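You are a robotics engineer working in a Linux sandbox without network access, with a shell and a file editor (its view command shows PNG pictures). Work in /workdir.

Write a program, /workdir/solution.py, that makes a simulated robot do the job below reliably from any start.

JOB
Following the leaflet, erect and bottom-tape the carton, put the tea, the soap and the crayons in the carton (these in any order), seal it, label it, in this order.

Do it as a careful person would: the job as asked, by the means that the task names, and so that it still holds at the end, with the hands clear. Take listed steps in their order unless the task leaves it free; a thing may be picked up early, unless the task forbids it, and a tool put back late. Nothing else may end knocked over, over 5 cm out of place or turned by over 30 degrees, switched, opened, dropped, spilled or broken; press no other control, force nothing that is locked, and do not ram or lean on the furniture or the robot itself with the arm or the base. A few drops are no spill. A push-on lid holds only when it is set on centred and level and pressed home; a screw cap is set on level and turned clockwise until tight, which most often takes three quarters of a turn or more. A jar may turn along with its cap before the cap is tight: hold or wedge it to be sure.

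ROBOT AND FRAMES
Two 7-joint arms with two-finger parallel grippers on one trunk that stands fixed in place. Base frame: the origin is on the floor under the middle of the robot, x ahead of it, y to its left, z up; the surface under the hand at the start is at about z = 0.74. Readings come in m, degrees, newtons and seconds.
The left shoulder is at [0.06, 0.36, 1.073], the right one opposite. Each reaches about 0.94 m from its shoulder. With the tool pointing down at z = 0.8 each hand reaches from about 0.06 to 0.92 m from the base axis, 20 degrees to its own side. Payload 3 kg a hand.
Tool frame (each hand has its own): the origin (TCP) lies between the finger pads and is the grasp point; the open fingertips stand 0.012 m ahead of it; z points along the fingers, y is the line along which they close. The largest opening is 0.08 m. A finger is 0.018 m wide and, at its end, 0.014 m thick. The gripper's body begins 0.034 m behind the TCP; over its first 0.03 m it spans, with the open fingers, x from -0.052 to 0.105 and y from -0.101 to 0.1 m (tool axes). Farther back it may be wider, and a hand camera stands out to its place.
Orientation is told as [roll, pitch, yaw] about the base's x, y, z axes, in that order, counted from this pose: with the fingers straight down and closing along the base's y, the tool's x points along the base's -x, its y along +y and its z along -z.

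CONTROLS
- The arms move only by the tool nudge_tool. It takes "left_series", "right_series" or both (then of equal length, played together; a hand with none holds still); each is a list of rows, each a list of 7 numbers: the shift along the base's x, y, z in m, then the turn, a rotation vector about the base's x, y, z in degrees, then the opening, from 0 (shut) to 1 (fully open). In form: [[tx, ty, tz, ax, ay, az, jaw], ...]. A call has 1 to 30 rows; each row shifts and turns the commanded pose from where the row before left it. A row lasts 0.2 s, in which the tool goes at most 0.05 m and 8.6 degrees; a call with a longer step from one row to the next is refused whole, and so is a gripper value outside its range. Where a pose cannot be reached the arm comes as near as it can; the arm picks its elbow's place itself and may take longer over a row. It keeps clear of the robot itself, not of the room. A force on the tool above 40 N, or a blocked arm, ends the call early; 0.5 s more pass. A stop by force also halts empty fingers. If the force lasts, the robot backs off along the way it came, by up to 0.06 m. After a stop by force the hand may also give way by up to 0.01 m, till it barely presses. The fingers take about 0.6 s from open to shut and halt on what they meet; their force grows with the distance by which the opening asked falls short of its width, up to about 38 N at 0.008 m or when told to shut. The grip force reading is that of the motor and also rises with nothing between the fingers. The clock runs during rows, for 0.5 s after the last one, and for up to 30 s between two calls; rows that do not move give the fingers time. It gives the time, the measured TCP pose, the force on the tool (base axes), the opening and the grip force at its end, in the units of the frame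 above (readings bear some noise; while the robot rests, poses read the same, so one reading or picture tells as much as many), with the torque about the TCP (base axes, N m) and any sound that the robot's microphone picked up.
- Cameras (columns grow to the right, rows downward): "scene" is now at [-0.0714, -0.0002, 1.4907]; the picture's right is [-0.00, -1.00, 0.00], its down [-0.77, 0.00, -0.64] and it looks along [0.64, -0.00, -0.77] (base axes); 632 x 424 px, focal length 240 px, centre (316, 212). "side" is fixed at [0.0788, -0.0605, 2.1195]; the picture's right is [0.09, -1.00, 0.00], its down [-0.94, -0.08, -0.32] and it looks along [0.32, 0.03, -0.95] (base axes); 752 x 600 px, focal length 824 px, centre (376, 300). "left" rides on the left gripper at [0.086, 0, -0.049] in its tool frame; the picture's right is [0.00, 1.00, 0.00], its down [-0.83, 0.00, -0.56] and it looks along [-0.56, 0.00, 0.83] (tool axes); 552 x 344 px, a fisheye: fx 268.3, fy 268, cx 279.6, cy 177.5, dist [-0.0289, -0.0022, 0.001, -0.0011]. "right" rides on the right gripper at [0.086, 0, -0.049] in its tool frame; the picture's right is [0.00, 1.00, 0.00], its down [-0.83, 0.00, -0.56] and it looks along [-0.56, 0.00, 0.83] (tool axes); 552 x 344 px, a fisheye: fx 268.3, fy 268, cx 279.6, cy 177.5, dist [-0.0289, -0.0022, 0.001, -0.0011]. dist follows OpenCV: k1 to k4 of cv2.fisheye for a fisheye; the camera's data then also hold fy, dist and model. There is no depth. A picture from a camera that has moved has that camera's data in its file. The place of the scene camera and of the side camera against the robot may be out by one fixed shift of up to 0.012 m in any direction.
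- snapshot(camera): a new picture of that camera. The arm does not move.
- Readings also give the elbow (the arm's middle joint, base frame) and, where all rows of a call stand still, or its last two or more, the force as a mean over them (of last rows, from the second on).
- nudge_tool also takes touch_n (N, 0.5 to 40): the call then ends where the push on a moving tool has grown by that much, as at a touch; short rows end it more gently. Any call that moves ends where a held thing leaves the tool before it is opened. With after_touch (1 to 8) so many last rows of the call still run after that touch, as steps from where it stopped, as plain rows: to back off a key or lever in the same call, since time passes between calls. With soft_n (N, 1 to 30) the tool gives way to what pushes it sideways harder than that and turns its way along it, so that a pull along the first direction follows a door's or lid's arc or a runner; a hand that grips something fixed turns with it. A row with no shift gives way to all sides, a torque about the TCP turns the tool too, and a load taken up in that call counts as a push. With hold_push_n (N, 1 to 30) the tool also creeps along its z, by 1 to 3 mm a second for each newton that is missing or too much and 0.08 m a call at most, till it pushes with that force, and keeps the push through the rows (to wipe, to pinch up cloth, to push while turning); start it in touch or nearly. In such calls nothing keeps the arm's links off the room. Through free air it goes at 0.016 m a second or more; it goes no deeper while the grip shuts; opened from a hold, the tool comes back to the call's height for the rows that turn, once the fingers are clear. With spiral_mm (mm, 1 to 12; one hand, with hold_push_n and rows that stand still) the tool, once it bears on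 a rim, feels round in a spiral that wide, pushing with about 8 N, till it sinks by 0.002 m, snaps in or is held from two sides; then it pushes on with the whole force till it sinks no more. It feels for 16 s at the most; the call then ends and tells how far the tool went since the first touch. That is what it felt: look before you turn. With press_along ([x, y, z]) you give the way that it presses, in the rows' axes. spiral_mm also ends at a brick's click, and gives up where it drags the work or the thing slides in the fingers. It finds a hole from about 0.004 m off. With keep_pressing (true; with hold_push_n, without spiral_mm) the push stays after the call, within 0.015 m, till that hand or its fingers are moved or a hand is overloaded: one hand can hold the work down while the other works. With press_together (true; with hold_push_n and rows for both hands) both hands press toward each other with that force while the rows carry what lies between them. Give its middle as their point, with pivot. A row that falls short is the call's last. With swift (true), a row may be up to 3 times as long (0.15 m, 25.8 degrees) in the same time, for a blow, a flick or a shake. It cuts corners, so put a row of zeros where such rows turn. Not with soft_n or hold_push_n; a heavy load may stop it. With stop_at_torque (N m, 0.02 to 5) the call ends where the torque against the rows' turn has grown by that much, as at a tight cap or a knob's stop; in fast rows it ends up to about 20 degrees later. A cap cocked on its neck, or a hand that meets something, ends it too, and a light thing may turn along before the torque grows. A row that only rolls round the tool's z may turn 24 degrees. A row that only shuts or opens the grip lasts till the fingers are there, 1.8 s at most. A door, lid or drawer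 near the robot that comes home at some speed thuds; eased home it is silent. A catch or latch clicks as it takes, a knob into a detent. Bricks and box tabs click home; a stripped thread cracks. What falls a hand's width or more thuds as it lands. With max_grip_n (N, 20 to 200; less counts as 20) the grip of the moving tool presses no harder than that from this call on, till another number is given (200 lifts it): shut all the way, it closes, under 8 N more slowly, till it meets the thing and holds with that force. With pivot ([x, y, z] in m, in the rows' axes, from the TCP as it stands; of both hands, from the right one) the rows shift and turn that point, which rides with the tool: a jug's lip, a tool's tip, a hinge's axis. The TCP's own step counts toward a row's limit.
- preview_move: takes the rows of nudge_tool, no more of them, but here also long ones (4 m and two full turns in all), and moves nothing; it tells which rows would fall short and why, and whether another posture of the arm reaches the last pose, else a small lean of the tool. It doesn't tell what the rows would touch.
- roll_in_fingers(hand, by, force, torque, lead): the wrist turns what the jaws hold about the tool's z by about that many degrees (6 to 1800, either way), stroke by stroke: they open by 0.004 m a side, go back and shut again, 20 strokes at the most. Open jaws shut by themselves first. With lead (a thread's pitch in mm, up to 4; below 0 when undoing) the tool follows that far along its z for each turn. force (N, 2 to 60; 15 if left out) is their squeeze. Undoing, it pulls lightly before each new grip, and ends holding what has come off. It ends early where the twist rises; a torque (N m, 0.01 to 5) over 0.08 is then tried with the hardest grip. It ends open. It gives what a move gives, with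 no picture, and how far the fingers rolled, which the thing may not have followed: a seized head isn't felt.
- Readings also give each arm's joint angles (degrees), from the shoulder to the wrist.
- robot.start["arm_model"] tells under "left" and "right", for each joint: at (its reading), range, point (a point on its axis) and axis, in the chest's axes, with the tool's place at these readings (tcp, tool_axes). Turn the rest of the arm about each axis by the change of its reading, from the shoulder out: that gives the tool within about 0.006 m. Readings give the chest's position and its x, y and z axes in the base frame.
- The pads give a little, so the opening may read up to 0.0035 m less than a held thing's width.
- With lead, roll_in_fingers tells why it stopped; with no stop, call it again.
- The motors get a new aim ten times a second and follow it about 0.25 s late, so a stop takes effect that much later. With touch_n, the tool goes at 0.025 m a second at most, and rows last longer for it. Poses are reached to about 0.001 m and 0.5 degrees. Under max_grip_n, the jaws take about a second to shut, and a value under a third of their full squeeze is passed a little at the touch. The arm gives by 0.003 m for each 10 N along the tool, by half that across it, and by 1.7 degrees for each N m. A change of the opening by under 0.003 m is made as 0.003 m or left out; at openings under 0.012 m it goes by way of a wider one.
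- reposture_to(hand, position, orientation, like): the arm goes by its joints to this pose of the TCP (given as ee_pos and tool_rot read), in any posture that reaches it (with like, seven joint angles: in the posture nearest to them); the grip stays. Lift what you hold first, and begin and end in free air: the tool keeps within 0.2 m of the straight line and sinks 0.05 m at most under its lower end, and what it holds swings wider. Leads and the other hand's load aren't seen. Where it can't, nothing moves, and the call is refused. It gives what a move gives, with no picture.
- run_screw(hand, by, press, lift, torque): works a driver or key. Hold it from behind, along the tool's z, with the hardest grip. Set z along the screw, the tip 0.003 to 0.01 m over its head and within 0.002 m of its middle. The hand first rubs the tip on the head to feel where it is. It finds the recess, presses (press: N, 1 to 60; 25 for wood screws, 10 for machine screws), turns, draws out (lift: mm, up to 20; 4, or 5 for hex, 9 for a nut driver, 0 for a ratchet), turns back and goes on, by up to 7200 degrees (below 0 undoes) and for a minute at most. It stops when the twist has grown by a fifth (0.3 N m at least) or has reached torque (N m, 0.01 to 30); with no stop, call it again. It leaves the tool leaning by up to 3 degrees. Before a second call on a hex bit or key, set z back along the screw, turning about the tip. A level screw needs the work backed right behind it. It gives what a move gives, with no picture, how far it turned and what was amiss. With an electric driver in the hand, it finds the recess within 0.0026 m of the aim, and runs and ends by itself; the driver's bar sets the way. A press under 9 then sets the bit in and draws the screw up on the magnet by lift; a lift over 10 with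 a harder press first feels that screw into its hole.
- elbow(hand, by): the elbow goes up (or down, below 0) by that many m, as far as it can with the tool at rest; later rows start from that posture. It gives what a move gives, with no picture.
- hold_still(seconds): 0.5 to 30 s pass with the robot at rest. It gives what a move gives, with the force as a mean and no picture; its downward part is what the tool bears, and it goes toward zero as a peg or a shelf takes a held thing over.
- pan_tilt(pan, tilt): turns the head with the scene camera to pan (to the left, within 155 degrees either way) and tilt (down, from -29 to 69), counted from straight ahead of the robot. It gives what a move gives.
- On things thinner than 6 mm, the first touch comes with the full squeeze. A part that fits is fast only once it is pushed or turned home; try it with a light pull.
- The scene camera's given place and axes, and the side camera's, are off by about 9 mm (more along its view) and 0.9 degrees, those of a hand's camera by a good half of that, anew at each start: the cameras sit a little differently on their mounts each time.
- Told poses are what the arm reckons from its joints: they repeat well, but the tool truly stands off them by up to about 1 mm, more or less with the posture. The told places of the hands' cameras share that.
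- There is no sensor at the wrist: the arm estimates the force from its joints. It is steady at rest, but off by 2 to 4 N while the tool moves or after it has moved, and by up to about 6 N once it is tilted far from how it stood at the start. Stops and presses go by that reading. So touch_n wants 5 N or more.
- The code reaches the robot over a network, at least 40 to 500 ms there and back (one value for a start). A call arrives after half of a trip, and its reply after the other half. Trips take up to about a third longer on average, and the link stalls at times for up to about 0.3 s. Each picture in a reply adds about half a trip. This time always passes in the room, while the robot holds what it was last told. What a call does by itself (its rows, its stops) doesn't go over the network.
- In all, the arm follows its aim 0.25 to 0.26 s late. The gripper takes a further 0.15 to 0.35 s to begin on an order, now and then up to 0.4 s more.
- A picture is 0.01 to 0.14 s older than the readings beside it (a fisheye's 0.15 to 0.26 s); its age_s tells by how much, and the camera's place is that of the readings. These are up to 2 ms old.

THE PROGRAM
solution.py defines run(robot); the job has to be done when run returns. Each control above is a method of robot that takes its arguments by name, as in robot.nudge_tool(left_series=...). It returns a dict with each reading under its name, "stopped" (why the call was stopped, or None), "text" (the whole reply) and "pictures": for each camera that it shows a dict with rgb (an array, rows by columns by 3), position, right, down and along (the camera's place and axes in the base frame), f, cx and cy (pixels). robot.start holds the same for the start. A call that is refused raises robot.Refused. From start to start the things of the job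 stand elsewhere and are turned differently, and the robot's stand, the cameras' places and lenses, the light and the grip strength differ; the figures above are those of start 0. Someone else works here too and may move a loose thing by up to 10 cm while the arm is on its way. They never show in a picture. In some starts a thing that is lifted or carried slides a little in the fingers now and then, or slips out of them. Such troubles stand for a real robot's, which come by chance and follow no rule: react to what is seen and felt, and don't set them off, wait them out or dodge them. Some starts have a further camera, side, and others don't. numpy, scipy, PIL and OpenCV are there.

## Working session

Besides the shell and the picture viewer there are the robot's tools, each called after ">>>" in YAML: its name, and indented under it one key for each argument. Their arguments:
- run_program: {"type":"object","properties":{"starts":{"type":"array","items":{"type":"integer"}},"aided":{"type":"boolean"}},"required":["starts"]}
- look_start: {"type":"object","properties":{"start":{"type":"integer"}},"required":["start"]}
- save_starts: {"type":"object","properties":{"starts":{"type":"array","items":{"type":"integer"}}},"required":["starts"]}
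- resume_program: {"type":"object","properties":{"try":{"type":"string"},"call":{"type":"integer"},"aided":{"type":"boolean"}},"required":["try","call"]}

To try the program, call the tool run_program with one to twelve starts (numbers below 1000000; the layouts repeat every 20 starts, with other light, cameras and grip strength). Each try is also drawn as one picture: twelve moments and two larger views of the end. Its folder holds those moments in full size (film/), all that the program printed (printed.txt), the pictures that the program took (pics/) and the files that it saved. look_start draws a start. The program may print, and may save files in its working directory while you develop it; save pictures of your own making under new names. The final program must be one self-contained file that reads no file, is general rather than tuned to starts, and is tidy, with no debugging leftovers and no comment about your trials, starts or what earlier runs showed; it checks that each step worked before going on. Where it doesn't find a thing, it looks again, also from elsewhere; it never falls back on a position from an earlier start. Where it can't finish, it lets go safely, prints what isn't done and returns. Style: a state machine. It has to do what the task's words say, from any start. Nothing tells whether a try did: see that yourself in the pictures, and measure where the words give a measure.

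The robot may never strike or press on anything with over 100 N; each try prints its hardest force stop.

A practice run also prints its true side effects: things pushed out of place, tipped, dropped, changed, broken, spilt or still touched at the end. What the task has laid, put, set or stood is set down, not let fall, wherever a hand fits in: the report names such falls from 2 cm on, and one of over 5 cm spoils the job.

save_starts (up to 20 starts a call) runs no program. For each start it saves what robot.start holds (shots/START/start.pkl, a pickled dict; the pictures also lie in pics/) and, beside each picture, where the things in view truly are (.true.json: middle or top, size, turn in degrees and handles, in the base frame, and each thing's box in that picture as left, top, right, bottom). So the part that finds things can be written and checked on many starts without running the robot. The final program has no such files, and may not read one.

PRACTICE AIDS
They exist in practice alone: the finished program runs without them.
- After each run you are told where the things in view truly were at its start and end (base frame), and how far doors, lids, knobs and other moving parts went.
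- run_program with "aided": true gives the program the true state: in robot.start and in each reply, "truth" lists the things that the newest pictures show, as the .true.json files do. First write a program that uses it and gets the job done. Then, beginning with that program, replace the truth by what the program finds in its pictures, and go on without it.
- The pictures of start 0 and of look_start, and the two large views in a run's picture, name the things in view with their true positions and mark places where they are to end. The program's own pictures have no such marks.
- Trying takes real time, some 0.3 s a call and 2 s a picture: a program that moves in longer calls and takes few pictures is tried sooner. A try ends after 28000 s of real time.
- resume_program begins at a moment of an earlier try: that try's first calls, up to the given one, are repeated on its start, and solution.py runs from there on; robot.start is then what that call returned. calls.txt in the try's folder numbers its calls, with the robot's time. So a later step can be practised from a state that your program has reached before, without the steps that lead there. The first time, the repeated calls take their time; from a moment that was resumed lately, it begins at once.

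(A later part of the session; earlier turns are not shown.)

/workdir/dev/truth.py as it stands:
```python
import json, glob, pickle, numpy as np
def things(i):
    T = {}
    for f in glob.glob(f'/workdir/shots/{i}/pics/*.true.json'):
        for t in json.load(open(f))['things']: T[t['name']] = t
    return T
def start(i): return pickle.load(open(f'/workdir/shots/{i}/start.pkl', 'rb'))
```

```bash
cd /workdir; cat src/d_job.py
```

```text
# ---------------------------------------------------------------------------- the job

class Job:
    """The state machine. Each state is a method that returns the name of the next one."""

    def __init__(self, robot):
        self.arms = Arms(robot)
        self.eyes = Eyes(robot, self.arms)
        self.layout = self.flat = self.carton = self.gun_home = None
        self.state, self.visits = 'survey', Counter()

    def run(self):
        while self.state:
            try:
                self.state = getattr(self, self.state)()
            except Trouble as trouble:
                print(self.state, trouble)
                if self.state not in ('take_gun', 'pack', 'make_room', 'take_label') or 'force' in str(trouble):
                    raise

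    def look_at_carton(self, hands=HANDS, **expected):
        self.carton = self.eyes.carton(self.carton._replace(**expected), hands)
        return self.carton.box

    # ---- getting ready

    def survey(self):
        self.eyes.calibrate()
        self.layout, self.flat = self.eyes.survey()
        self.layout.choose_places(self.flat)
        return 'make_room'

    def make_room(self):
        for name in self.layout.in_the_way():
            self.put_aside(name)
        return 'lay_out'

    def put_aside(self, name):
        arms, layout = self.arms, self.layout
        layout.goods[name] = self.eyes.good(name, layout.goods[name])
        styles = [(off, tilt, -0.004, roll) for roll in (0, 10, -10, 20, -20) for off, tilt in ((0, 0), (0.015, 25))]
        pose, spot, _ = layout.best_grip(name, layout.goods[name], styles)
        goal = layout.free_place(name)
        self.take_good(name, pose)
        upright = turn(spot.a * np.degrees(np.arcsin(-pose.R[2, 1])))
        held = Pose(goal.world(spot.local(pose.p)), goal.axes @ spot.axes.T @ upright @ pose.R)
        arms.move('right', Pose(pose.p, pose.R).raised(0.1), held.raised(0.1), held.raised(0.015))
        arms.move('right', held.raised(0.001), step=0.01)
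        arms.grip('right', pose.jaw)
        arms.move('right', held.raised(0.1))
        layout.goods[name] = goal

    def take_good(self, name, pose):
        self.arms.move('right', pose.raised(0.12), pose.raised(0.05))
        seen, self.layout.goods[name] = self.layout.goods[name], self.eyes.fit_good([self.eyes.picture('right')], name, self.layout.goods[name])
        if not seen.near(self.layout.goods[name], 0.005, 5, 180):
            raise Trouble(f'the {name} has been moved')
        self.arms.move('right', pose, step=0.015)
        if abs(self.arms.grip('right', 0.0) - GOODS[name][1]) > 0.006:
            raise Trouble(f'the {name} is not between the fingers')

    # ---- erecting the carton

    def lay_out(self):
        """Slides the flat carton under the left fingertips to where it is opened, its bottom flaps toward the robot."""
        goal = self.layout.stand.moved(by=-90)
        self.flat = flat = self.eyes.flat(self.flat)
        if flat.near(goal, 0.025, 8):
            return 'stand_up'
        there = Spot(goal.x, goal.y, flat.heading)
        offset = -wrap(goal.heading - flat.heading) / 2 - 20 - flat.heading
        way = [flat] + [there.toward(goal, share) for share in np.linspace(0, 1, 7)]
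        way = [touching(spot(up=0.005), leaning(level(spot.heading + offset), 0), 1.0) for spot in way]
        self.arms.park('right')
        self.arms.travel(left=way[0].raised(0.025))
        self.arms.move('left', way[0], step=0.005)
        self.arms.move('left', *way, step=0.02)
        self.arms.move('left', way[-1].raised(0.05))
        self.flat = goal
        return 'lay_out'

    def stand_up(self):
        """Lifts a bottom flap, stands the carton up by it and swings it open once, after which it stands by itself."""
        arms, flat, stand = self.arms, self.flat, self.layout.stand
        arms.travel(left=pinning(flat, 0.025), right=lifting_flap(flat, 3, 0.082).raised(0.02))
        arms.go([pinning(flat, 0.002)], [lifting_flap(flat, 3, 0.082)], step=0.005)
        arms.move('right', *[lifting_flap(flat, a, 0.066) for a in (3, 12, 25, 40, 55)],
                  lifting_flap(flat, 65, 0.064), lifting_flap(flat, 65, 0.042), step=0.006)
        grip = arms.aim['right']._replace(p=flat(0.049, -0.049 - 0.047 * cos(65), 0.01 + 0.047 * sin(65)), jaw=0.0)
        arms.move('right', grip, step=0.008)
        if not 0.0015 < arms.grip('right', 0.0) < 0.006:
            raise Trouble('the bottom flap is not between the fingers')
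        pushing, holding = opening(stand, 3)
        ready = pushing.shifted(0.02 * stand.a)
        arms.move('left', arms.aim['left'].raised(0.05), ready.shifted(0.1 * stand.n))
        arms.move('right', Pose(grip.p + 0.08 * UP + 0.03 * flat.n, lifting_flap(flat, 0, 0).R), holding.raised(0.015), step=0.02)
        arms.move('right', holding.raised(0.015), holding.raised(0.015), holding, step=0.005)
        arms.move('left', ready, step=0.02)
        arms.go(*zip(*[opening(stand, skew) for skew in np.linspace(3, 90, 10)]), step=0.008)
        arms.wait(2)
        arms.go(*zip(*[opening(stand, skew) for skew in np.linspace(90, 35, 6)]), step=0.008)
        arms.grip('right', 0.5)
        arms.go([arms.aim['left'].shifted(0.08 * stand.n)], [arms.aim['right'].raised(0.07)])
        self.carton = Carton(stand.moved(by=72), 36, (0, 0, 0, 0), 'bottom')
        return 'square'

    def square(self):
        """Pushes the sharp corners together well past square, so that the tube springs back to square."""
        box, skew = self.look_at_carton(), self.carton.skew
        if skew > 84:
            return 'place_tube'
        self.arms.travel(**dict(zip(HANDS, squeezing(box, skew, skew, 0.03))))
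        self.arms.go(*zip(*[squeezing(box, skew, angle) for angle in np.linspace(skew, 132, 10)]), step=0.008)
        self.arms.wait(2)
        self.arms.go(*zip(*[squeezing(box, skew, angle) for angle in np.linspace(132, 60, 6)]), step=0.008)
        line = heading_of(LENGTH * box.a + WIDTH * level(box.heading + skew))
        self.carton = self.carton._replace(box=Spot(box.x, box.y, line - 35), skew=89)
        return 'square'

    def place_tube(self):
        """Takes the tube by its front flap to the work place."""
        arms, (box, skew, *_), work = self.arms, self.carton, self.layout.work
        if box.near(work, 0.015, 5):
            return 'spread'
        way = [holding_front_flap(box.toward(work, share), skew) for share in np.linspace(0, 1, 10)]
        arms.park('right')
        arms.travel(left=way[0].opened(0.6))
        if arms.grip('left', 0.0) < 0.0015:
            raise Trouble('the front flap is not between the fingers')
        arms.move('left', *[pose.raised(0.002) for pose in way], way[-1], step=0.02)
        arms.grip('left', 0.4)
        self.look_at_carton(box=work)
        return 'place_tube'

    # ---- shutting an end

    def spread(self):
        """Bends the long flaps outward, clear of the short ones; at the top so far that the hand can reach in."""
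        arms, box, rim = self.arms, self.carton.box, RIM[self.carton.end]
        most, rest = (80, 38) if self.carton.end == 'bottom' else (115, 67)

        def both(angles):
            return [[spreading(box, rim, side, angle) for angle in angles] for side in (1, -1)]

        arms.travel(**{h: way[0] for h, way in zip(HANDS, both([-12]))})
        arms.go(*both(np.linspace(0, most, 14)))
        arms.wait(1 if self.carton.end == 'bottom' else 4)
        arms.go(*both(np.linspace(most, rest - 20, 5)))
        self.look_at_carton(flaps=(0, 0, -rest, -rest))
        if max(self.carton.flaps[2:]) > 15 - rest:
            return 'spread'
        return 'fold_ends' if self.carton.end == 'bottom' else 'pack'

    def fold_ends(self):
        """Folds a short flap in by pressing on its edge, which pins the light carton to the table meanwhile."""
        box, rim = self.carton.box, RIM[self.carton.end]
        standing = [i for i in (0, 1) if self.carton.flaps[i] < 40]
        if not standing:
            return 'fold_sides'
        flaps, end = list(self.carton.flaps), 2 * standing[0] - 1
        angles = np.linspace(flaps[standing[0]], 90, 10)
        way = [folding_end(box, rim, end, angle, np.interp(angle, (20, 60), (0.068, 0.074))) for angle in angles]
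        self.arms.travel(left=Arms.PARK['left'], right=way[0].raised(0.015))
        self.arms.move('right', *way, step=0.004)
        self.arms.move('right', *[folding_end(box, rim, end, angle, 0.059, 0.013) for angle in (100, 110)], step=0.008)
        self.arms.move('right', *[folding_end(box, rim, end, angle, 0.075) for angle in range(90, 39, -10)], step=0.015)
        flaps[standing[0]] = 54
        self.look_at_carton(flaps=tuple(flaps))
        return 'fold_ends'

    def fold_sides(self):
        """Folds the long flaps over the short ones, which are held down for it, and creases them."""
        arms, box, rim = self.arms, self.carton.box, RIM[self.carton.end]
        starts = {h: max(angle - 15, -80) for h, angle in zip(HANDS, self.carton.flaps[2:])}
        arms.travel(left=beside_flap(box, rim, 1, starts['left']), right=holding_ends(box, rim, -0.06))
        arms.move('right', holding_ends(box, rim, 0.02), step=0.01)
        for hand, side in SIDE.items():
            if hand == 'right':
                arms.travel(right=beside_flap(box, rim, side, starts[hand]))
            way = [folding_side(box, rim, side, angle) for angle in np.linspace(starts[hand], 90, 14)]
            arms.move(hand, *way, way[-1].raised(-0.007), step=0.008)
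        arms.wait(8)
        arms.go(*[[folding_side(box, rim, side, angle) for angle in (75, 60, 45, 30, 10)] for side in (1, -1)])
        self.look_at_carton(flaps=(88, 88, 52, 52))
        return 'take_gun'

    def gun_way(self):
        """From over the gun's place to beside the carton. The gun is rolled on edge first, where its weight cannot twist it."""
        box, lying = self.carton.box, gripping_gun(self.layout.gun, 44)
        on_edge, hanging = taping(box.moved(left=0.16), RIM['bottom'], ((0.14, 0.2, 165, 0), (0.0, 0.1, 100, 0)))
        return [lying.at_height(0.2), on_edge._replace(p=(lying.at_height(0.38).p + on_edge.p) / 2), hanging]

    def take_gun(self):
        self.layout.gun = gun = self.eyes.gun(self.layout.gun)
        pose = gripping_gun(gun).opened(0.55)
        behind = pose.shifted(-0.012 * gun.a)
        self.gun_home = self.gun_home or gun
        self.arms.move('left', behind.raised(0.12), behind.raised(0.06))
        self.layout.gun = self.eyes.fit_gun([self.eyes.picture('left')], gun)
        if not gun.near(self.layout.gun, 0.005, 4):
            raise Trouble('the gun has been moved')
        self.arms.move('left', behind, pose, step=0.01)
        if abs(self.arms.grip('left', 0.0) - 0.022) > 0.004:
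            raise Trouble("the gun's handle is not between the fingers")
        self.arms.move('left', *[gripping_gun(gun, rolled) for rolled in range(4, 45, 4)], exact=False)
        self.arms.move('left', *self.gun_way(), step=0.025, exact=False)
        return 'tape'

    def tape(self):
        """Runs the gun up the near wall, along the seam and down the far wall, while the right hand holds the carton."""
        arms, box, rim = self.arms, self.look_at_carton(['right']), RIM[self.carton.end]
        slip = vec(*self.eyes.gun_in_hand(box))
        twist = np.interp(arms.reading['left_grasp_force'], (20, 38), (22, 15))

        def roll(way, step):
            arms.move('left', *taping(box, rim, way, slip, twist), step=step)

        arms.travel(right=holding_seam(box, rim, -0.06))
        arms.press('right', holding_seam(box, rim, 0.004), 25)
        roll(TAPE_START, 0.025)
        roll(TAPE_NEAR, 0.005)
        slip[0] += 0.00027 * twist                      # twisting lets the handle slide down between the pads
        roll(TAPE_CORNER, 0.005)
        landing = taping(box, rim, TAPE_LAND, slip)[0]
        arms.press('left', landing.raised(0.005), 8)
        slip[0] += arms.aim['left'].p[2] - landing.p[2]
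        roll(TAPE_LAND, 0.005)
        clear = holding_lid(box, rim, -0.05)
        arms.move('right', arms.aim['right'].raised(0.02), arms.aim['right'].raised(0.04).shifted(-0.14 * box.n),
                  clear.shifted(0.06 * box.a - 0.12 * box.n))
        roll(TAPE_TOP, 0.008)
        arms.move('right', clear)
        arms.press('right', holding_lid(box, rim, 0.004), 20)
        roll(TAPE_FAR, 0.005)
        roll(TAPE_CUT, 0.005)
        roll(TAPE_END, 0.02)
        arms.move('right', clear)
        self.carton = self.carton._replace(flaps=(90, 90, 90, 90))
        return 'return_gun'

    def return_gun(self):
        arms, pose = self.arms, gripping_gun(self.layout.gun)
        arms.move('left', *self.gun_way()[::-1], pose.raised(0.06), step=0.025, exact=False)
        arms.move('left', pose, step=0.008)
        arms.grip('left', 0.55)
        arms.move('left', pose.shifted(-0.012 * self.layout.gun.a))
        self.look_at_carton()
        return 'turn_over' if self.carton.end == 'bottom' else 'take_label'

    # ---- turning it upright and packing it

    def turn_over(self):
        """Clamps the carton between the open fingertips of both hands and turns it end over end."""
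        arms, box, work = self.arms, self.carton.box, self.layout.work

        def both(*stages):
            return [[clamping(box.toward(work, stage[0] / 180), side, *stage) for stage in stages] for side in (1, -1)]

        arms.travel(**{h: way[0] for h, way in zip(HANDS, both((0, 0.02)))})
        arms.go(*both((0, -0.005)), step=0.005)
        arms.go(*both(*[(turned, -0.005, 0.008) for turned in np.linspace(0, 180, 30)]))
        arms.go(*both((180, -0.005)), step=0.004)
        arms.go(*both((180, 0.025)), step=0.01)
        self.look_at_carton(box=work, skew=180 - self.carton.skew, flaps=(0, 0, 0, 0), end='top')
        return 'spread'

    def pack(self):
        arms, layout = self.arms, self.layout
        if not layout.goods:
            return 'fold_ends'
        name = next(iter(layout.goods))
        style = PACKING[name]
        layout.goods[name] = self.eyes.good(name, layout.goods[name])
        pose, _, room = layout.best_grip(name, layout.goods[name], [style[:3]])
        if room < 0.003:
            self.put_aside(name)
            return 'pack'
        self.take_good(name, pose)
        arms.park('left')
        box = self.carton.box
        down = Pose(box(style.ahead, 0, 0.069), leaning(level(box.heading + style.yaw), 0))
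        arms.move('right', arms.aim['right'].at_height(0.26), down.at_height(0.26), down.raised(0.035))
        arms.move('right', down, step=0.006)
        arms.grip('right', 0.8)
        arms.move('right', down.at_height(0.26))
        del layout.goods[name]
        self.look_at_carton()
        return 'pack'

    # ---- labelling

    def take_label(self):
        """Pinches the end of the label that stands out of the feeder and peels it off."""
        arms, top = self.arms, FEEDER[2]
        arms.park('left')
        self.layout.label = label = self.eyes.label(self.layout.label)
        ready = holding_label(label, -0.08, top + 0.005, 0.4)
        arms.move('right', ready.raised(0.15), ready)
        arms.move('right', holding_label(label, -0.04, top + 0.005), holding_label(label, -0.04, top + 0.013), step=0.006)
        arms.move('right', holding_label(label, -0.042, top + 0.017, 0.2))
        arms.move('right', holding_label(label, -0.044, top + 0.021, 0.0))
        arms.grip('right', 0.0)
        arms.move('right', holding_label(label, -0.04, top + 0.09), step=0.005)
        arms.move('right', holding_label(label, -0.04, top + 0.2))
        return 'stick_label'

    def stick_label(self):
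        """Sets the label's free end on the front flap, pins it there, lets go and dabs it down all over."""
        arms, lid = self.arms, RIM['top'] + CARD
        label = self.carton.box.moved(0, WIDTH / 4 - 0.001, 180)
        start = laying_label(label, lid, 0)
        arms.travel(left=pressing_label(label, 0.04, -0.16, lid + 0.04))
        arms.move('right', start.raised(0.1), start.raised(0.015))
        arms.move('right', start, laying_label(label, lid, 0.02), step=0.004)
        arms.move('left', pressing_label(label, 0.04, -0.012, lid + 0.03), step=0.02)
        arms.go([pressing_label(label, 0.04, -0.012, lid - 0.002)], [laying_label(label, lid, 0.04)], step=0.004)
        arms.grip('right', 0.25)
        arms.move('right', arms.aim['right'].shifted(-0.04 * label.a), step=0.004)
        arms.move('right', arms.aim['right'].shifted(0.14 * label.n + 0.03 * UP))
        for left in (0, -0.02, 0.02):
            arms.move('left', *[pressing_label(label, ahead, left, lid + height)
                                for ahead in np.linspace(0.04, -0.04, 5) for height in (0.02, 0.003, -0.002, -0.002, 0.02)], step=0.012)
        self.look_at_carton()
        arms.park()
        return None


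def run(robot):
    Job(robot).run()
```

```bash
cd /workdir; cat dev/h_log.py dev/h_truth.py dev/rec.py dev/st.py; cat L; cat dev/kin.py dev/fake.py dev/p1.py
```

```text
# ==== dev harness: log + record
import sys as _sys, pickle as _pickle, traceback as _tb, time as _time
_LOG = open('log.txt', 'w'); _T = {}; _N = [0]; _REC = []
def log(*a): print(*a, file=_LOG, flush=True)
def _where():
    f = _sys._getframe(2)
    while f and not f.f_code.co_qualname.startswith(('Job', 'Eyes')): f = f.f_back
    return f'{f.f_code.co_name}+{f.f_lineno - f.f_code.co_firstlineno}' if f else ''
_call = Arms.call
def _logged(self, control, **k):
    _N[0] += 1
    try: _call(self, control, **k)
    except Exception as e: log(_N[0], control, 'REFUSED', e); raise
    r = self.reading; f = lambda h: ','.join(str(int(round(v))) for v in r[h + '_wrist_force'])
    hs = [h for h in HANDS if h + '_series' in k] or HANDS
    log(_N[0], _where(), control[:5], f"t{r['time_s']:.0f}", *[f"{h[0].upper()} F{f(h)} w{r[h + '_width'] * 1000:.1f} q" + ','.join(str(int(v)) for v in r[h + '_joint angles']) for h in hs],
        *[l[:150] for l in r['text'].splitlines() if l.startswith('heard') or 'out of reach' in l], r['stopped'] or '')
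Arms.call = _logged
_picture = Eyes.picture
class _Spy:
    def __init__(s, robot): s.r = robot
    def __getattr__(s, n): return getattr(s.r, n)
    def snapshot(s, camera):
        _N[0] += 1; r = s.r.snapshot(camera=camera); r['pictures'][camera].update(call=_N[0], camera=camera)
        for t in _things(r): _T[t['name']] = dict(t, call=_N[0])
        return r
def _things(r):
    t = r.get('truth') or []
    return t['things'] if isinstance(t, dict) else t
def _plain(v):
    if isinstance(v, Spot): return ('Spot', v.x, v.y, v.heading)
    if isinstance(v, Carton): return ('Carton', *map(_plain, v))
    if isinstance(v, Layout): return ('Layout', {k: _plain(x) for k, x in vars(v).items()})
    if isinstance(v, Block): return ('Block', _plain(v.spot), v.size, v.slope)
    if isinstance(v, Pose): return ('Pose', *v)
    if type(v) is dict: return {k: _plain(x) for k, x in v.items()}
    if type(v) in (list, tuple): return type(v)(map(_plain, v))
    return v
def _rich(v):
    if type(v) is tuple and v and isinstance(v[0], str) and v[0] in ('Spot', 'Carton', 'Block', 'Pose'): return globals()[v[0]](*map(_rich, v[1:]))
    if type(v) is tuple and v and isinstance(v[0], str) and v[0] == 'Layout':
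        L = Layout.__new__(Layout); vars(L).update(_rich(v[1])); return L
    if type(v) is dict: return {k: _rich(x) for k, x in v.items()}
    if type(v) in (list, tuple): return type(v)(map(_rich, v))
    return v
_STATES = {}
def _enter(job, name):
    log(f'== {name} @{_N[0]}')
    _STATES[_N[0]] = ({k: _plain(v) for k, v in vars(job).items() if k not in ('arms', 'eyes')} | {'state': name}, _plain(job.arms.aim),
                      {k: _plain(v) for k, v in vars(job.eyes).items() if k not in ('arms', 'robot')})
    _STATES[_N[0]] = _pickle.loads(_pickle.dumps(_STATES[_N[0]]))
    _pickle.dump(_STATES, open('states.pkl', 'wb'))
def _wrap_state(name):
    inner = getattr(Job, name)
    def outer(self, *a, **k):
        if self.state == name and not a: 
            _enter(self, name)
            if name in STOP and _N[0] > _N0[0] or sum(s[0]['state'] == name for s in _STATES.values()) > 9: raise SystemExit
        return inner(self, *a, **k)
    setattr(Job, name, outer)
_N0 = [0]
def run(robot):
    for n, v in list(vars(Job).items()):
        if callable(v) and not n.startswith('_') and n != 'run': _wrap_state(n)
    for t in _things(robot.start): _T[t['name']] = dict(t, call=0)
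    job = Job(_Spy(robot)); t0 = _time.time()
    if RESUME:
        _N[0] = _N0[0] = RESUME[0]; j, aim, e = _rich(_pickle.loads(RESUME[1])); vars(job).update(j); vars(job.eyes).update(e); job.arms.aim = aim
    try: job.run()
    except SystemExit: print('stopped at', job.state)
    except Exception: log(_tb.format_exc()); print(_N[0], job.state, _tb.format_exc().splitlines()[-1][:200])
    log('real', round(_time.time() - t0), 'cpu', round(_time.process_time()))


# ==== dev harness: truth instead of vision
def _true_carton(T, end):
    w = {k: np.array(T[f'carton {k} wall']['centre']) for k in ('left', 'right', 'back') if f'carton {k} wall' in T}
    k = next(iter(w)); t = T[f'carton {k} wall']; th = t['now'] if k != 'back' else 180 - t['now']; yc = -unit(np.array(t['axis']))
    if 'left' in w and 'right' in w: xc = unit(w['right'] - w['left'])
    else:
        n = [n for n in T if n.startswith(('carton front', 'carton back')) and 'flap' in n][0]
        xc = unit(np.array(T[n]['axis'])) * (1 if ('back' in n) == ('bottom' in n) else -1)
    zc = np.cross(xc, yc); s = cos(th) * xc + sin(th) * zc
    m = np.mean([w[k] + {'left': 0.1 * xc, 'right': -0.1 * xc, 'back': -0.07 * s}[k] for k in w], 0)
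    names = ('right', 'left', 'front', 'back') if end == 'bottom' else ('left', 'right', 'front', 'back')
    return Carton(Spot(m[0], m[1], heading_of(-xc if end == 'bottom' else xc)), th if end == 'bottom' else 180 - th,
                  tuple(T.get(f'carton {n} {end} flap', {}).get('now') for n in names), end)
def _true(kind, T, *a):
    S = lambda n, d=0: Spot(*T[n]['centre'][:2], T[n]['yaw'] + d)
    if kind == 'carton': return _true_carton(T, a[-1].end)
    if kind == 'good': return S(a[0], 90)
    if kind == 'gun': return S('red tape gun')
    if kind == 'slip':
        g = T['red tape gun']; c, h = ((np.array(v) - a[0].p) @ a[0].R for v in (g['centre'], g['handles'][0]))
        p = np.degrees(np.arctan2(c[2] - h[2], c[0] - h[0])); return tuple(round(float(v), 4) for v in (c[0] + GUN_GRIP[0] * cos(p), c[2] + GUN_GRIP[0] * sin(p), p))
    if kind == 'label': return S('return waybill', 90)
    if kind == 'flat':
        if 'carton left wall' in T and 'carton back wall' in T:
            l, b = (np.array(T[f'carton {k} wall']['centre']) for k in ('left', 'back')); return Spot(*b[:2], heading_of(b - l)).moved(-0.069)
        return Spot(*T['carton inside']['top'][:2], T['carton inside']['yaw']).moved(0.071, 0.044)
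def _table_from_scene(p):
    xs = np.arange(0.15, 1.25, 0.005); ys = np.arange(-0.8, 0.9, 0.005)
    P = np.stack(list(np.meshgrid(xs, ys, indexing='ij')) + [np.full((len(xs), len(ys)), 0.74)], -1); d = P - p['position']
    uv = (np.stack([d @ p['right'], d @ p['down']], -1) / (d @ p['along'])[..., None] * p['f'] + (p['cx'], p['cy'])).astype(np.float32)
    im = cv2.remap(cv2.GaussianBlur(p['rgb'], (0, 0), 0.7), uv[..., 0], uv[..., 1], 1).astype(float) + 1
    L = np.log(im); c = np.stack([L[..., 0] - L[..., 1], L[..., 2] - L[..., 1], L[..., 1] * 0.12], -1)
    s = c[60:130, 100:290].reshape(-1, 3)[::7]; s = s[s[:, 1] < -0.04]
    ref = s[np.argmax((np.linalg.norm(s[:, None] - s[None], axis=2) < 0.02).sum(1))]
    m = cv2.morphologyEx((np.linalg.norm(c - ref, axis=2) < 0.05).astype(np.uint8), cv2.MORPH_OPEN, np.ones((4, 4)))
    n, lab, st, _ = cv2.connectedComponentsWithStats(m); keep = [k for k in range(1, n) if st[k, 4] > 300 and (lab[60:130, 100:290] == k).any()]
    h = cv2.boxPoints(cv2.minAreaRect(P[np.isin(lab, keep)][:, :2].astype(np.float32))).astype(float)
    return h if cv2.contourArea(h.astype(np.float32), True) > 0 else h[::-1]
def _record(kind, pics, args, T, result=None):
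    _REC.append(dict(kind=kind, pics=[{k: v for k, v in p.items() if k != 'rgb'} for p in pics], args=_plain(args), T=dict(T), result=_plain(result)))
    _pickle.dump(_REC, open('rec.pkl', 'wb'))
def _stub(kind):
    def fit(self, pics, *a):
        fresh = lambda: {n: t for n, t in _T.items() if t['call'] >= pics[0]['call']}
        for cam in (None, 'scene', 'side'):
            if cam and (cam == 'scene' or 'side' in self.robot.start.get('pictures', {})): self.robot.snapshot(cam)
            try: r = _true(kind, fresh(), *a)
            except (KeyError, StopIteration, IndexError): continue
            if kind != 'carton' or None not in r.flaps: break
        if kind == 'carton': r = r._replace(flaps=tuple(g if f is None else f for f, g in zip(r.flaps, a[-1].flaps)))
        _record(kind, pics, a, fresh()); log('   see', kind, *a[:-1], tuple(r) if kind == 'carton' else r); return r
    return fit
_LEAF = {(0.69, -0.245): (0.865, 0.2, 0), (0.541, -0.24): (0.765, 0.065, 2.0), (0.513, -0.205): (0.79, 0.12, -12), (0.565, -0.19): (0.88, 0.16, 2), (0.602, -0.144): (0.89, 0.19, 1), (0.615, -0.24): (0.91, 0.16, 2), (0.505, -0.139): (0.81, 0.11, -2), (0.566, -0.345): (0.82, 0.0, 0), (0.538, -0.064): (0.83, 0.19, -16), (0.655, -0.103): (0.84, 0.09, 0), (0.665, -0.24): (0.95, 0.05, 3), (0.586, -0.089): (0.829, 0.289, -18.0), (0.664, -0.109): (0.92, 0.25, -11), (0.59, -0.257): (0.84, 0.02, 0), (0.583, -0.201): (0.808, 0.236, 7.0), (0.504, -0.304): (0.907, 0.011, 8.0), (0.507, -0.213): (0.722, 0.163, -6.0), (0.632, -0.262): (0.806, 0.083, -7.0), (0.496, -0.146): (0.8, 0.15, 9)}
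def _find_all(self, pics):
    _record('all', pics, (), _T); S = lambda n, d=0: Spot(*_T[n]['centre'][:2], _T[n]['yaw'] + d)
    return Layout(_table_from_scene(self.robot.start['pictures']['scene']), S('leaflet', 90) if 'leaflet' in _T else Spot(*_LEAF[tuple(_T['return waybill']['centre'][:2])]), S('return waybill', 90), S('red tape gun'), {n: S(n, 90) for n in GOODS}), _true('flat', _T)
if TRUTH:
    for _k in 'flat carton good gun label slip'.split(): setattr(Eyes, 'fit_' + _k, _stub(_k))
    Eyes.find_all = _find_all
    Eyes.fit_mounts = lambda self, views: _record('mounts', sum(views, []), (), _T)
import pickle, glob, json, numpy as np, cv2
from PIL import Image
def records(run, kind=None):
    """records of a run with their pictures loaded"""
    out = []
    for d in sorted(glob.glob(f'/workdir/runs/{run}')):
        try: R = pickle.load(open(d + '/rec.pkl', 'rb'))
        except FileNotFoundError: continue
        files = {c: [(f, np.array(json.load(open(f))['position'])) for f in sorted(glob.glob(d + f'/pics/*_{c}.json'), key=lambda f: int(f.split('/')[-1].split('_')[0])) if "/000_" not in f] for c in ('left', 'right', 'scene')}
        at = {c: 0 for c in files}; seen = {}
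        for r in R:
            for p in r['pics']:
                c = p['camera']
                if p['call'] not in seen:
                    while np.abs(files[c][at[c]][1] - p.get('told', p)['position']).max() > 1e-3: at[c] += 1
                    seen[p['call']] = files[c][at[c]][0][:-4] + 'png'; at[c] += 1
                p['file'] = seen[p['call']]
            r['run'] = d.split('/')[-1]
            if kind in (None, r['kind']):
                for p in r['pics']:
                    p['rgb'] = np.array(Image.open(p['file']).convert('RGB'))
                    for k in ('position', 'right', 'down', 'along', 'dist'): p[k] = np.array(p.get(k, 0))
                out.append(r)
    return out
"""load src + saved job states"""
import glob, pickle, os, sys
sys.path.insert(0,'/workdir/dev')
exec(''.join(open(f).read() for f in sorted(glob.glob('/workdir/src/*.py'))))
_h=open('/workdir/dev/h_log.py').read(); exec(_h[_h.index('def _plain'):_h.index('_STATES = {}')])
_h=open('/workdir/dev/h_truth.py').read(); exec(_h[:_h.index('def _record')])
rich, true, true_carton = _rich, _true, _true_carton
def states(run): return {k:_rich(v) for k,v in pickle.load(open(glob.glob(f'/workdir/runs/{run}')[0]+'/states.pkl','rb')).items()}
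#!/bin/bash
# L [run-glob] [from-call] : log without joint angles (Q=1 keeps them)
d=$(ls -d /workdir/runs/${1:-*}* | sort -V | tail -1); echo $d
awk -v f=${2:-0} -v t=${3:-9999} '/^[0-9]+ /{n=$1} n>=f && n<=t' $d/log.txt | grep -v '^  File\|^    \|^Trace' | sed -E "s/ nudge//; $( [ -z "$Q" ] && echo 's/ q[-0-9,]+//g')" | cut -c1-190
import numpy as np, pickle, cv2
from scipy.spatial.transform import Rotation as Rot
def axis_turn(a, t):
    K = np.array([[0, -a[2], a[1]], [a[2], 0, -a[0]], [-a[1], a[0], 0]])
    return np.eye(3) + np.sin(t) * K + (1 - np.cos(t)) * K @ K
def hand_spheres(width):
    S = []
    for y in (-0.08, -0.055, -0.028, 0, 0.028, 0.055, 0.08):
        S += [(0, y, -0.056, 0.023), (0, y * 0.95, -0.087, 0.026)]
    S += [(-0.032, 0, -0.063, 0.027), (0.09, 0, -0.068, 0.022), (0.055, 0, -0.085, 0.012), (0, 0, -0.135, 0.046), (0, 0, -0.18, 0.046), (0, 0, -0.235, 0.05)]
    for s in (-1, 1):
        S += [(0, s * (width / 2 + 0.007), 0.003, 0.009), (0, s * (width / 2 + 0.016), -0.022, 0.011)]
    return np.array(S)
class Kin:
    def __init__(s, start, h):
        m = start['arm_model'][h]; c = np.array(start['chest position'])
        s.q0 = np.array(m['at']); s.lim = np.array(m['range']); s.P = np.array(m['point']) + c
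        s.A = np.array(m['axis']); s.A /= np.linalg.norm(s.A, axis=1, keepdims=True)
        s.tcp = np.array(m['tcp']) + c; s.R = Rot.from_matrix(np.array(m['tool_axes']).T).as_matrix(); s.h = h
    def fk(s, q):
        R = np.eye(3); t = np.zeros(3); P = []; A = []
        for p, a, d in zip(s.P, s.A, np.radians(q - s.q0)):
            P.append(R @ p + t); A.append(R @ a); Q = axis_turn(a, d)
            t = t + R @ (p - Q @ p); R = R @ Q
        return R @ s.tcp + t, R @ s.R, np.array(P), np.array(A)
    def ik(s, q, p, R, n=30):
        q = np.array(q, float)
        for _ in range(n):
            p1, R1, P, A = s.fk(q)
            e = np.r_[p - p1, 0.3 * Rot.from_matrix(R @ R1.T).as_rotvec()]
            if np.linalg.norm(e) < 2e-4: break
            J = np.c_[np.cross(A, p1 - P), 0.3 * A].T
            w = np.ones(7)
            for _ in range(3):
                Jw = J * w; dq = np.degrees(w * (Jw.T @ np.linalg.solve(Jw @ Jw.T + 1e-4 * np.eye(6), e)))
                dq *= min(1, 12 / np.abs(dq).max())
                out = ((q + dq < s.lim[:, 0]) | (q + dq > s.lim[:, 1])) & (w > 0.5)
                if not out.any(): break
                w[out] = 0.02
            q = np.clip(q + dq, s.lim[:, 0], s.lim[:, 1])
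        return q, np.linalg.norm(e)
    def spheres(s, q, width=0.0):
        p, R, P, A = s.fk(np.array(q, float))
        H = hand_spheres(width); S = [np.c_[H[:, :3] @ R.T + p, H[:, 3]]]
        S.append([[*(p + R @ np.array([0, y, -0.135])), 0.022] for y in (-0.08, -0.055, 0.055, 0.08)])
        f = A[4] * np.sign(A[4] @ (P[4] - P[3])); a6 = A[5] * (1 if s.h == 'right' else -1); W = P[4]
        L = [(W, 0.052), (W + 0.045 * a6, 0.052), (W + 0.08 * a6, 0.05), (W + 0.08 * a6 - 0.06 * f, 0.04), (W + 0.07 * a6 - 0.12 * f, 0.04), (W + 0.035 * a6 - 0.18 * f, 0.05),
             (W - 0.23 * f, 0.06), (W - 0.3 * f, 0.06), (P[3] + 0.05 * A[3], 0.065), (P[3] - 0.05 * A[3], 0.065), ((W + p - R[:, 2] * 0.207) / 2, 0.05)]
        L += [(P[1] + (P[2] - P[1]) * k, 0.065) for k in (0.25, 0.5, 0.75)] + [(P[1] + A[1] * k, 0.07) for k in (-0.06, 0.06)]
        S.append([[*c, r] for c, r in L])
        return np.vstack(S)
def gap(S1, S2):
    D = np.linalg.norm(S1[:, None, :3] - S2[None, :, :3], axis=2) - S1[:, None, 3] - S2[None, :, 3]
    return D.min()
if __name__ == '__main__':
    from cam import *
    ims = []
    for i, c in ((5, 'side'), (2, 'side'), (0, 'scene'), (16, 'side')):
        st = pickle.load(open(f'../shots/{i}/start.pkl', 'rb')); pic = st['pictures'][c]; im = pic['rgb'].copy()
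        for h in ('left', 'right'):
            k = Kin(st, h)
            for S in k.spheres(st[h + '_joint angles'], 0.08):
                z = (S[:3] - pic['position']) @ pic['along']
                if z > 0.1: cv2.circle(im, tuple(map(int, project(pic, S[:3]))), int(S[3] * pic['f'] / z), (255, 0, 0), 1)
        ims.append(im)
    show(ims, 2)
"""kinematic dry run of the job with ideal perception"""
import sys; from p1 import layout, start; import kin as K
exec(''.join(open(f'../src/{n}.py').read() for n in ('a_base','b_eyes','c_plan','d_job')))
class Fake:
    class Refused(Exception): pass
    def __init__(s,i):
        s.start=start(i); s.k={h:K.Kin(s.start,h) for h in HANDS}; s.q={h:s.k[h].q0.copy() for h in HANDS}
        s.c={h:s.k[h].fk(s.q[h])[:2] for h in HANDS}; s.w={h:0.08 for h in HANDS}; s.n=s.rows=s.pics=0; s.out=[]; s.start=s.reply()
    def reply(s):
        r=dict(s.start); r['text']='time'
        for h in HANDS:
            p,R=s.c[h]; r[h+'_ee_pos']=list(p); r[h+'_tool_rot']=list(Rotation.from_matrix(R@DOWN).as_euler('xyz',degrees=True)); r[h+'_joint angles']=list(s.q[h])
            r[h+'_wrist_force']=[0,0,30]; r[h+'_grasp_force']=25; r[h+'_width']=max(s.w[h],{'take_gun':0.022,'make_room':0.05,'pack':0.05}.get(getattr(getattr(s,'job',0),'state',0),0.003))
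        return r
    def snapshot(s,camera): s.pics+=1; return s.start
    def hold_still(s,seconds): return s.reply()
    def reposture_to(s,hand,position,orientation,like): s.q[hand]=s.k[hand].ik(np.array(like,float),*s.c[hand],n=80)[0]; return s.reply()
    def nudge_tool(s,**kw):
        s.n+=1; rows={h:kw[h+'_series'] for h in HANDS if h+'_series' in kw}; g=o=1; err={h:0 for h in HANDS}; J=s.job
        for i in range(len(next(iter(rows.values())))):
            s.rows+=1
            for h in rows:
                r=np.array(rows[h][i]); assert np.linalg.norm(r[:3])<=0.05 and np.linalg.norm(r[3:6])<=8.6 and 0<=r[6]<=1
                s.c[h]=s.c[h][0]+r[:3],turn(r[3:6])@s.c[h][1]; s.w[h]=0.08*r[6]
                q=s.q[h].copy(); q[2]*=0.93
                s.q[h],e=s.k[h].ik(q,*s.c[h]); err[h]=max(err[h],e)
            S=[s.k[h].spheres(s.q[h],s.w[h]) for h in HANDS]; gun=J.state in('tape','return_gun','take_gun')
            if gun and s.w['left']==0: p,R=s.c['left']; S[0]=np.vstack([S[0]]+[[*(p+R@b[:3]),b[3]] for b in np.array([(0.095,0,0,0.02),(0.05,0,0,0.02),(-0.06,0.045,0,0.035),(-0.1,0.045,0,0.035),(-0.081,0,0,0.035),(-0.16,-0.025,0,0.027)])])
            g=min(g,K.gap(*S))
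            if J.layout:
                B=J.layout.fixed_blocks()+([] if gun else gun_blocks(J.layout.gun))+([] if J.state in('pack','make_room') else [Block(p,GOODS[n]) for n,p in J.layout.goods.items()])
                G=[b.gap(np.vstack(S)) for b in B]
                if min(G)<o: o,which=min(G),np.argmin(G)
        f=sys._getframe()
        while f.f_code.co_qualname.startswith(('Fake','Arms')): f=f.f_back
        m=''.join([f' gap{g*1000:.0f}' if g<0.012 else '',f' ob{which}:{o*1000:.0f}' if o<0.008 else '']+[f' {h[0]}err{e*1000:.0f}{np.round(s.q[h]).astype(int) if "-q" in sys.argv else ""}' for h,e in err.items() if e>0.003])
        if m: s.out.append(f'{J.state}/{f.f_code.co_name if f.f_code.co_name!=J.state else ""}+{f.f_lineno-f.f_code.co_firstlineno}{m}')
        return s.reply()
for n in 'flat carton gun good label'.split(): setattr(Eyes,'fit_'+n,lambda s,*a:a[-1])
Eyes.fit_slip=lambda *a:(0,0,0)
Eyes.fit_mounts=lambda s,v:None
for i in [int(a) for a in sys.argv[1:] if a[0]!='-']:
    L,flat,_=layout(i); L.__class__=Layout; Eyes.find_all=lambda s,p:(L,flat)
    f=Fake(i); f.job=Job(f); f.job.run(); print(i,L.work,'stand',L.stand.origin[:2].round(2),f.n,f.rows,f.pics,'\n   ','; '.join(f.out))
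import sys,time; from truth import *; import cam
exec(open('../src/a_base.py').read()+open('../src/c_plan.py').read())
def table_from_scene(p):
    xs=np.arange(0.15,1.25,0.005); ys=np.arange(-0.8,0.9,0.005)
    P=np.stack(list(np.meshgrid(xs,ys,indexing='ij'))+[np.full((len(xs),len(ys)),0.74)],-1)
    uv=cam.project(p,P).astype(np.float32); im=cv2.remap(cv2.GaussianBlur(p['rgb'],(0,0),0.7),uv[...,0],uv[...,1],1).astype(float)+1
    L=np.log(im); c=np.stack([L[...,0]-L[...,1],L[...,2]-L[...,1],L[...,1]*0.12],-1)
    s=c[60:130,100:290].reshape(-1,3)[::7]; s=s[s[:,1]<-0.04]
    ref=s[np.argmax((np.linalg.norm(s[:,None]-s[None],axis=2)<0.02).sum(1))]
    m=cv2.morphologyEx((np.linalg.norm(c-ref,axis=2)<0.05).astype(np.uint8),cv2.MORPH_OPEN,np.ones((4,4)))
    n,lab,st,_=cv2.connectedComponentsWithStats(m); keep=[k for k in range(1,n) if st[k,4]>300 and (lab[60:130,100:290]==k).any()]
    pts=P[np.isin(lab,keep)][:,:2].astype(np.float32); h=cv2.boxPoints(cv2.minAreaRect(pts)).astype(float)
    return h if cv2.contourArea(h.astype(np.float32),True)>0 else h[::-1]
LEAF={0:(0.865,0.2,0),2:(0.79,0.12,-12),3:(0.88,0.16,2),4:(0.89,0.19,1),5:(0.91,0.16,2),6:(0.81,0.11,-2),7:(0.82,0.0,0),8:(0.83,0.19,-16),9:(0.84,0.09,0),10:(0.94,0.22,2),12:(0.95,0.05,3),13:(0.92,0.25,-11),14:(0.84,0.02,0),19:(0.8,0.15,9)}
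def layout(i):
    T=things(i); p=cam.load(f'../shots/{i}/pics/000_scene'); S=lambda n,d=0:Spot(*T[n]['centre'][:2],T[n]['yaw']+d)
    G={0:(0.57,0.45,14),3:(0.55,0.52,14),8:(0.57,0.6,14),11:(0.62,0.66,12),12:(0.63,0.47,8),14:(0.62,0.51,-17),16:(0.62,0.48,16)}
    gun=S('red tape gun') if 'red tape gun' in T else Spot(*G[i])
    c=T['carton inside']; flat=Spot(*c['top'][:2],c['yaw']).moved(0.071,0.044)
    return Layout(table_from_scene(p),S('leaflet',90) if 'leaflet' in T else Spot(*LEAF[i]),S('return waybill',90),gun,{n:S(n,90) for n in GOODS}),flat,p
if __name__=='__main__':
  ims=[]
  for i in range(20):
    L,flat,p=layout(i); t=time.time(); L.choose_work_place(flat); t=time.time()-t
    free,armed,card=L.rehearse(flat,L.work.heading); o=L.work.origin*[1,1,0]; o4=np.r_[o,0]
    st=[float(strain(h,o+q.p,q.R)) for h,q in free+armed]; k=np.argsort(st)[::-1][:3]
    parts=[hand_balls(q)+o4 for _,q in free+armed]+[card+o4]
    gg=lambda bs,ps:(lambda g:f'{min(g)*1000:.0f}@{np.argmin(g)}')([min(b.gap(q) for b in bs) if q is not None else 1 for q in ps])
    res=0.004; im=cam.ortho(p,[0,0,0.74],[0,-1,0],[1,0,0],(-0.75,0.55),(0.2,1.05),res,0).copy(); px=lambda q:(int((0.75-q[1])/res),int((1.05-q[0])/res))
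    poly=lambda P,c:cv2.polylines(im,[np.array([px(q) for q in P])],True,c,1); rect=lambda s,l,w,c:poly([s(a*l/2,n*w/2) for a,n in((1,1),(1,-1),(-1,-1),(-1,1))],c)
    poly(L.table,(0,255,0)); rect(L.work,0.207,0.147,(0,0,255)); rect(L.leaflet.spot,0.193,0.42,(255,0,0)); mv=L.in_the_way(); gr=[]
    for n in mv: s=L.free_place(n); L.goods[n]=s; rect(s,*GOODS[n][:2],(255,0,255))
    for n in list(GOODS): gr.append(round(1000*L.best_grip(n,L.goods[n],[PACKING[n][:3]])[2])); still=L.in_the_way() if n=='tea' else still; del L.goods[n]
    print(i,L.work,'strain',[f'{j}:{st[j]:.2f}' for j in k],'leaf',gg([L.leaflet],parts),'feed',gg(L.fixed_blocks()[1:],parts),'gun',gg(gun_blocks(L.gun),parts[:len(free)]+[None]*len(armed)+parts[-1:]),'edge',round(1000*L.inside_table(sheet(L.work,LENGTH,WIDTH)).min()),[n[0] for n in mv],still,gr,f'{t:.1f}s')
    cv2.putText(im,str(i),(3,205),0,0.6,(255,255,0),2); ims.append(im)
  cam.show(ims,5)
```

```bash
cd /workdir; cat dev/cam.py dev/mont.py dev/dry.py dev/p2.py; cat M S; ls runs | tail -30; du -sh runs; df -h /workdir; ls runs/062_start0; ls runs/062_start0/pics | head -20
```

```text
import numpy as np, cv2, json
from PIL import Image
def load(f):
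    f=f.replace('.png','')
    p=json.load(open(f+'.json')); p={k:(np.array(v) if isinstance(v,list) else v) for k,v in p.items()}
    p['rgb']=np.array(Image.open(f+'.png').convert('RGB')); return p
def project(p,X):
    d=np.asarray(X,float)-p['position']; x,y,z=d@p['right'],d@p['down'],d@p['along']
    if p.get('model')=='fisheye':
        r=np.hypot(x,y)+1e-12; t=np.arctan2(r,z); k=p['dist']; td=t*(1+k[0]*t**2+k[1]*t**4+k[2]*t**6+k[3]*t**8)
        return np.stack([p['cx']+p['f']*td*x/r,p['cy']+p['fy']*td*y/r],-1)
    return np.stack([p['cx']+p['f']*x/z,p['cy']+p.get('fy',p['f'])*y/z],-1)
def ray(p,uv):
    uv=np.asarray(uv,float); x=(uv[...,0]-p['cx'])/p['f']; y=(uv[...,1]-p['cy'])/p.get('fy',p['f'])
    if p.get('model')=='fisheye':
        td=np.hypot(x,y)+1e-12; t=td.copy(); k=p['dist']
        for _ in range(10): t=td/(1+k[0]*t**2+k[1]*t**4+k[2]*t**6+k[3]*t**8)
        v=np.stack([np.sin(t)*x/td,np.sin(t)*y/td,np.cos(t)],-1)
    else: v=np.stack([x,y,np.ones_like(x)],-1); v/=np.linalg.norm(v,axis=-1,keepdims=True)
    return v@np.stack([p['right'],p['down'],p['along']])
def ortho(p,o,ex,ey,xr,yr,res,grid=0.01):
    xs=np.arange(*xr,res); ys=np.arange(yr[1],yr[0],-res)
    X=np.array(o)+xs[None,:,None]*np.array(ex)+ys[:,None,None]*np.array(ey)
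    uv=project(p,X).astype(np.float32); im=cv2.remap(p['rgb'],uv[...,0],uv[...,1],cv2.INTER_CUBIC)
    im=(255*(im/255.)**0.6).astype(np.uint8)
    if grid:
        for gx in np.arange(np.ceil(xr[0]/grid),xr[1]/grid):
            cv2.putText(im,str(int(round(gx*grid*100))),(int((gx*grid-xr[0])/res)-5,10),0,0.35,(255,255,0))
            for gy in np.arange(np.ceil(yr[0]/grid),yr[1]/grid):
                cv2.circle(im,(int((gx*grid-xr[0])/res),int((yr[1]-gy*grid)/res)),1,(0,255,255),-1)
        for gy in np.arange(np.ceil(yr[0]/grid),yr[1]/grid): cv2.putText(im,str(int(round(gy*grid*100))),(0,int((yr[1]-gy*grid)/res)+4),0,0.35,(255,255,0))
    return im
def tri(obs):
    A=np.zeros((3,3)); b=np.zeros(3)
    for p,uv in obs:
        d=ray(p,uv); M=np.eye(3)-np.outer(d,d); A+=M; b+=M@p['position']
    return np.linalg.solve(A,b)
def show(ims,cols=1):
    w=max(i.shape[1] for i in ims); h=max(i.shape[0] for i in ims)
    W=np.zeros((h*((len(ims)+cols-1)//cols),w*cols,3),np.uint8)
    for k,i in enumerate(ims): W[(k//cols)*h:(k//cols)*h+i.shape[0],(k%cols)*w:(k%cols)*w+i.shape[1]]=i if i.ndim==3 else i[...,None]
    Image.fromarray(W).save('/tmp/a.png')
def crop(p,u,v,r,s):
    im=p['rgb'][max(0,v-r):v+r,max(0,u-r):u+r]; im=(255*(im/255.)**0.5).astype(np.uint8)
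    return cv2.resize(im,None,fx=s,fy=s,interpolation=cv2.INTER_CUBIC)
import sys,glob
from PIL import Image, ImageDraw
# usage: mont.py cols scale files...
cols=int(sys.argv[1]); sc=float(sys.argv[2]); fs=sys.argv[3:]
ims=[Image.open(f).convert('RGB') for f in fs]
ims=[i.resize((int(i.width*sc),int(i.height*sc)),Image.LANCZOS) for i in ims]
w=max(i.width for i in ims); h=max(i.height for i in ims)
W=Image.new('RGB',(w*cols,h*((len(ims)+cols-1)//cols)))
for k,i in enumerate(ims):
    ImageDraw.Draw(i).text((3,3),'/'.join(fs[k].split('/')[-3:]),fill=(255,255,0))
    W.paste(i,((k%cols)*w,(k//cols)*h))
W.save('/tmp/a.png')
"""kinematic dry run: dry.py start"""
import sys, pickle, json, glob, numpy as np, os
from kin import *
R0 = np.diag([-1.0, 1.0, -1.0])
class Fake:
    class Refused(Exception): pass
    def __init__(s, i):
        s.start = pickle.load(open(f'/workdir/shots/{i}/start.pkl', 'rb')); T = {}
        for f in glob.glob(f'/workdir/shots/{i}/pics/*.true.json'):
            for t in json.load(open(f))['things']: T[t['name']] = t
        s.start['truth'] = list(T.values()); s.H = ('left', 'right'); s.n = 0
        s.k = {h: Kin(s.start, h) for h in s.H}; s.q = {h: s.k[h].q0.copy() for h in s.H}
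        s.c = {h: s.k[h].fk(s.q[h])[:2] for h in s.H}; s.w = {h: 0.08 for h in s.H}
    def reply(s):
        r = dict(s.start); r['text'] = 'time'
        for h in s.H:
            p, R = s.k[h].fk(s.q[h])[:2]; r[h + '_ee_pos'] = list(p); r[h + '_tool_rot'] = list(Rot.from_matrix(R @ R0).as_euler('xyz', degrees=True))
            r[h + '_joint angles'] = list(s.q[h]); r[h + '_width'] = s.w[h]
        return r
    def snapshot(s, camera): s.n += 1; return s.start
    def hold_still(s, seconds): s.n += 1; return s.reply()
    def nudge_tool(s, **kw):
        s.n += 1; rows = {h: kw[h + '_series'] for h in s.H if h + '_series' in kw}; g = 1; z = 1; err = 0; m = 999
        for i in range(len(next(iter(rows.values())))):
            for h in rows:
                r = np.array(rows[h][i]); s.c[h] = s.c[h][0] + r[:3], Rot.from_rotvec(r[3:6], degrees=True).as_matrix() @ s.c[h][1]; s.w[h] = 0.08 * r[6]
                s.q[h], e = s.k[h].ik(s.q[h], *s.c[h]); err = max(err, e); m = min(m, np.abs(s.q[h][:, None] - s.k[h].lim).min())
            S = [s.k[h].spheres(s.q[h], s.w[h]) for h in s.H]; g = min(g, gap(*S)); z = min(z, *[(a[:, 2] - a[:, 3])[a[:, 3] > 0.0115].min() - 0.74 for a in S])
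        if g < 0.015 or z < 0.02 or err > 0.001 or m < 5 or '-v' in sys.argv:
            sys.stdout.write(f'call {s.n}: gap {g:.3f} table {z:.3f} err {err:.3f} lim {m:.0f} ' + ' '.join(str(np.round(s.q[h]).astype(int)) for h in rows) + '\n')
        return s.reply()
if __name__ == '__main__':
    G = {}; exec(compile(open('/workdir/solution.py').read(), 'solution.py', 'exec'), G); os.chdir('/tmp'); G['run'](Fake(int(sys.argv[1])))
    t = open('/tmp/log.txt').read()
    if 'Traceback' in t: print(t[t.index('Traceback'):])
from truth import *; import kin
src=open('../src/a_base.py').read()+open('../src/c_plan.py').read()
exec(src.replace("    return np.max([(reach - 0.62)","    return reach, last_joint-45\n    return np.max([(reach - 0.62)"))
names='pin lift op0 op0 op90 op90 sq36 sq36 sq130 sq130 c0 c0 c30 c30 c90 c90 c150 c150 c180 c180 f-80 f-80 f90 f90 seam T0 T1 T2 F0 F1 F2 t0 t1 t2 f0 f1 f2'.split()
sel=[0,2,6,8,10,18,20,22,25,27,30,33,36,1,7,9,19,21,24]
print(' '*18,' '.join(f'{names[k]:>8}' for k in sel))
for x,y in ((0.547,0.09),(0.40,0.05),(0.42,0.15),(0.5,0.22),(0.58,0.16)):
  for psi in (3,20,40):
    free,armed,card=Layout.rehearse(Spot(0,0,-90),psi); P=free+armed
    print(f'{x:.2f} {y:.2f} {psi:3d}     ',' '.join('%3.0f|%4.0f'%tuple(np.array(strain(P[k][0],P[k][1].p+vec(x,y,0),P[k][1].R))*[100,1]) for k in sel))
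d=$(ls -d /workdir/runs/* | tail -1); python3 /workdir/dev/mont.py ${1:-3} ${2:-0.8} $(ls $d/pics/*${3}*.png | grep -v /000_)
python3 - "$@" <<'PY'
import sys,glob; sys.path.insert(0,'/workdir/dev')
from cam import *
d=sorted(glob.glob('/workdir/runs/*'))[-1]; ims=[]
for f in sorted(glob.glob(d+'/pics/*_scene.png'))[-int(sys.argv[1]):]:
    im=cv2.resize(load(f)['rgb'][80:240,150:360],None,fx=2,fy=2,interpolation=cv2.INTER_CUBIC); cv2.putText(im,f[-13:-10],(3,15),0,0.5,(255,255,0)); ims.append(im)
show(ims,min(4,len(ims)))
PY
037_start10
038_start10
039_start10
040_start10
041_start10
042_start10
043_start10
044_start10
045_start10
046_start10
047_start10
047_start3
048_start3
049_start3
050_start3
051_start3
052_start3
053_start3
054_start3
055_start3
056_start3
057_start3
058_start3
059_start3
060_start3
061_start3
062_start0
062_start13
062_start17
062_start6
464M	runs
Filesystem      Size  Used Avail Use% Mounted on
/dev/vda        252G  2.0G   80G   3% /
calls.txt
film
film.png
log.txt
pics
printed.txt
rec.pkl
solution.py
states.pkl
000_left.json
000_left.png
000_right.json
000_right.png
000_scene.json
000_scene.png
000_side.json
000_side.png
002_left.json
002_left.png
003_right.json
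003_right.png
006_left.json
006_left.png
007_right.json
007_right.png
009_left.json
009_left.png
010_right.json
010_right.png
```

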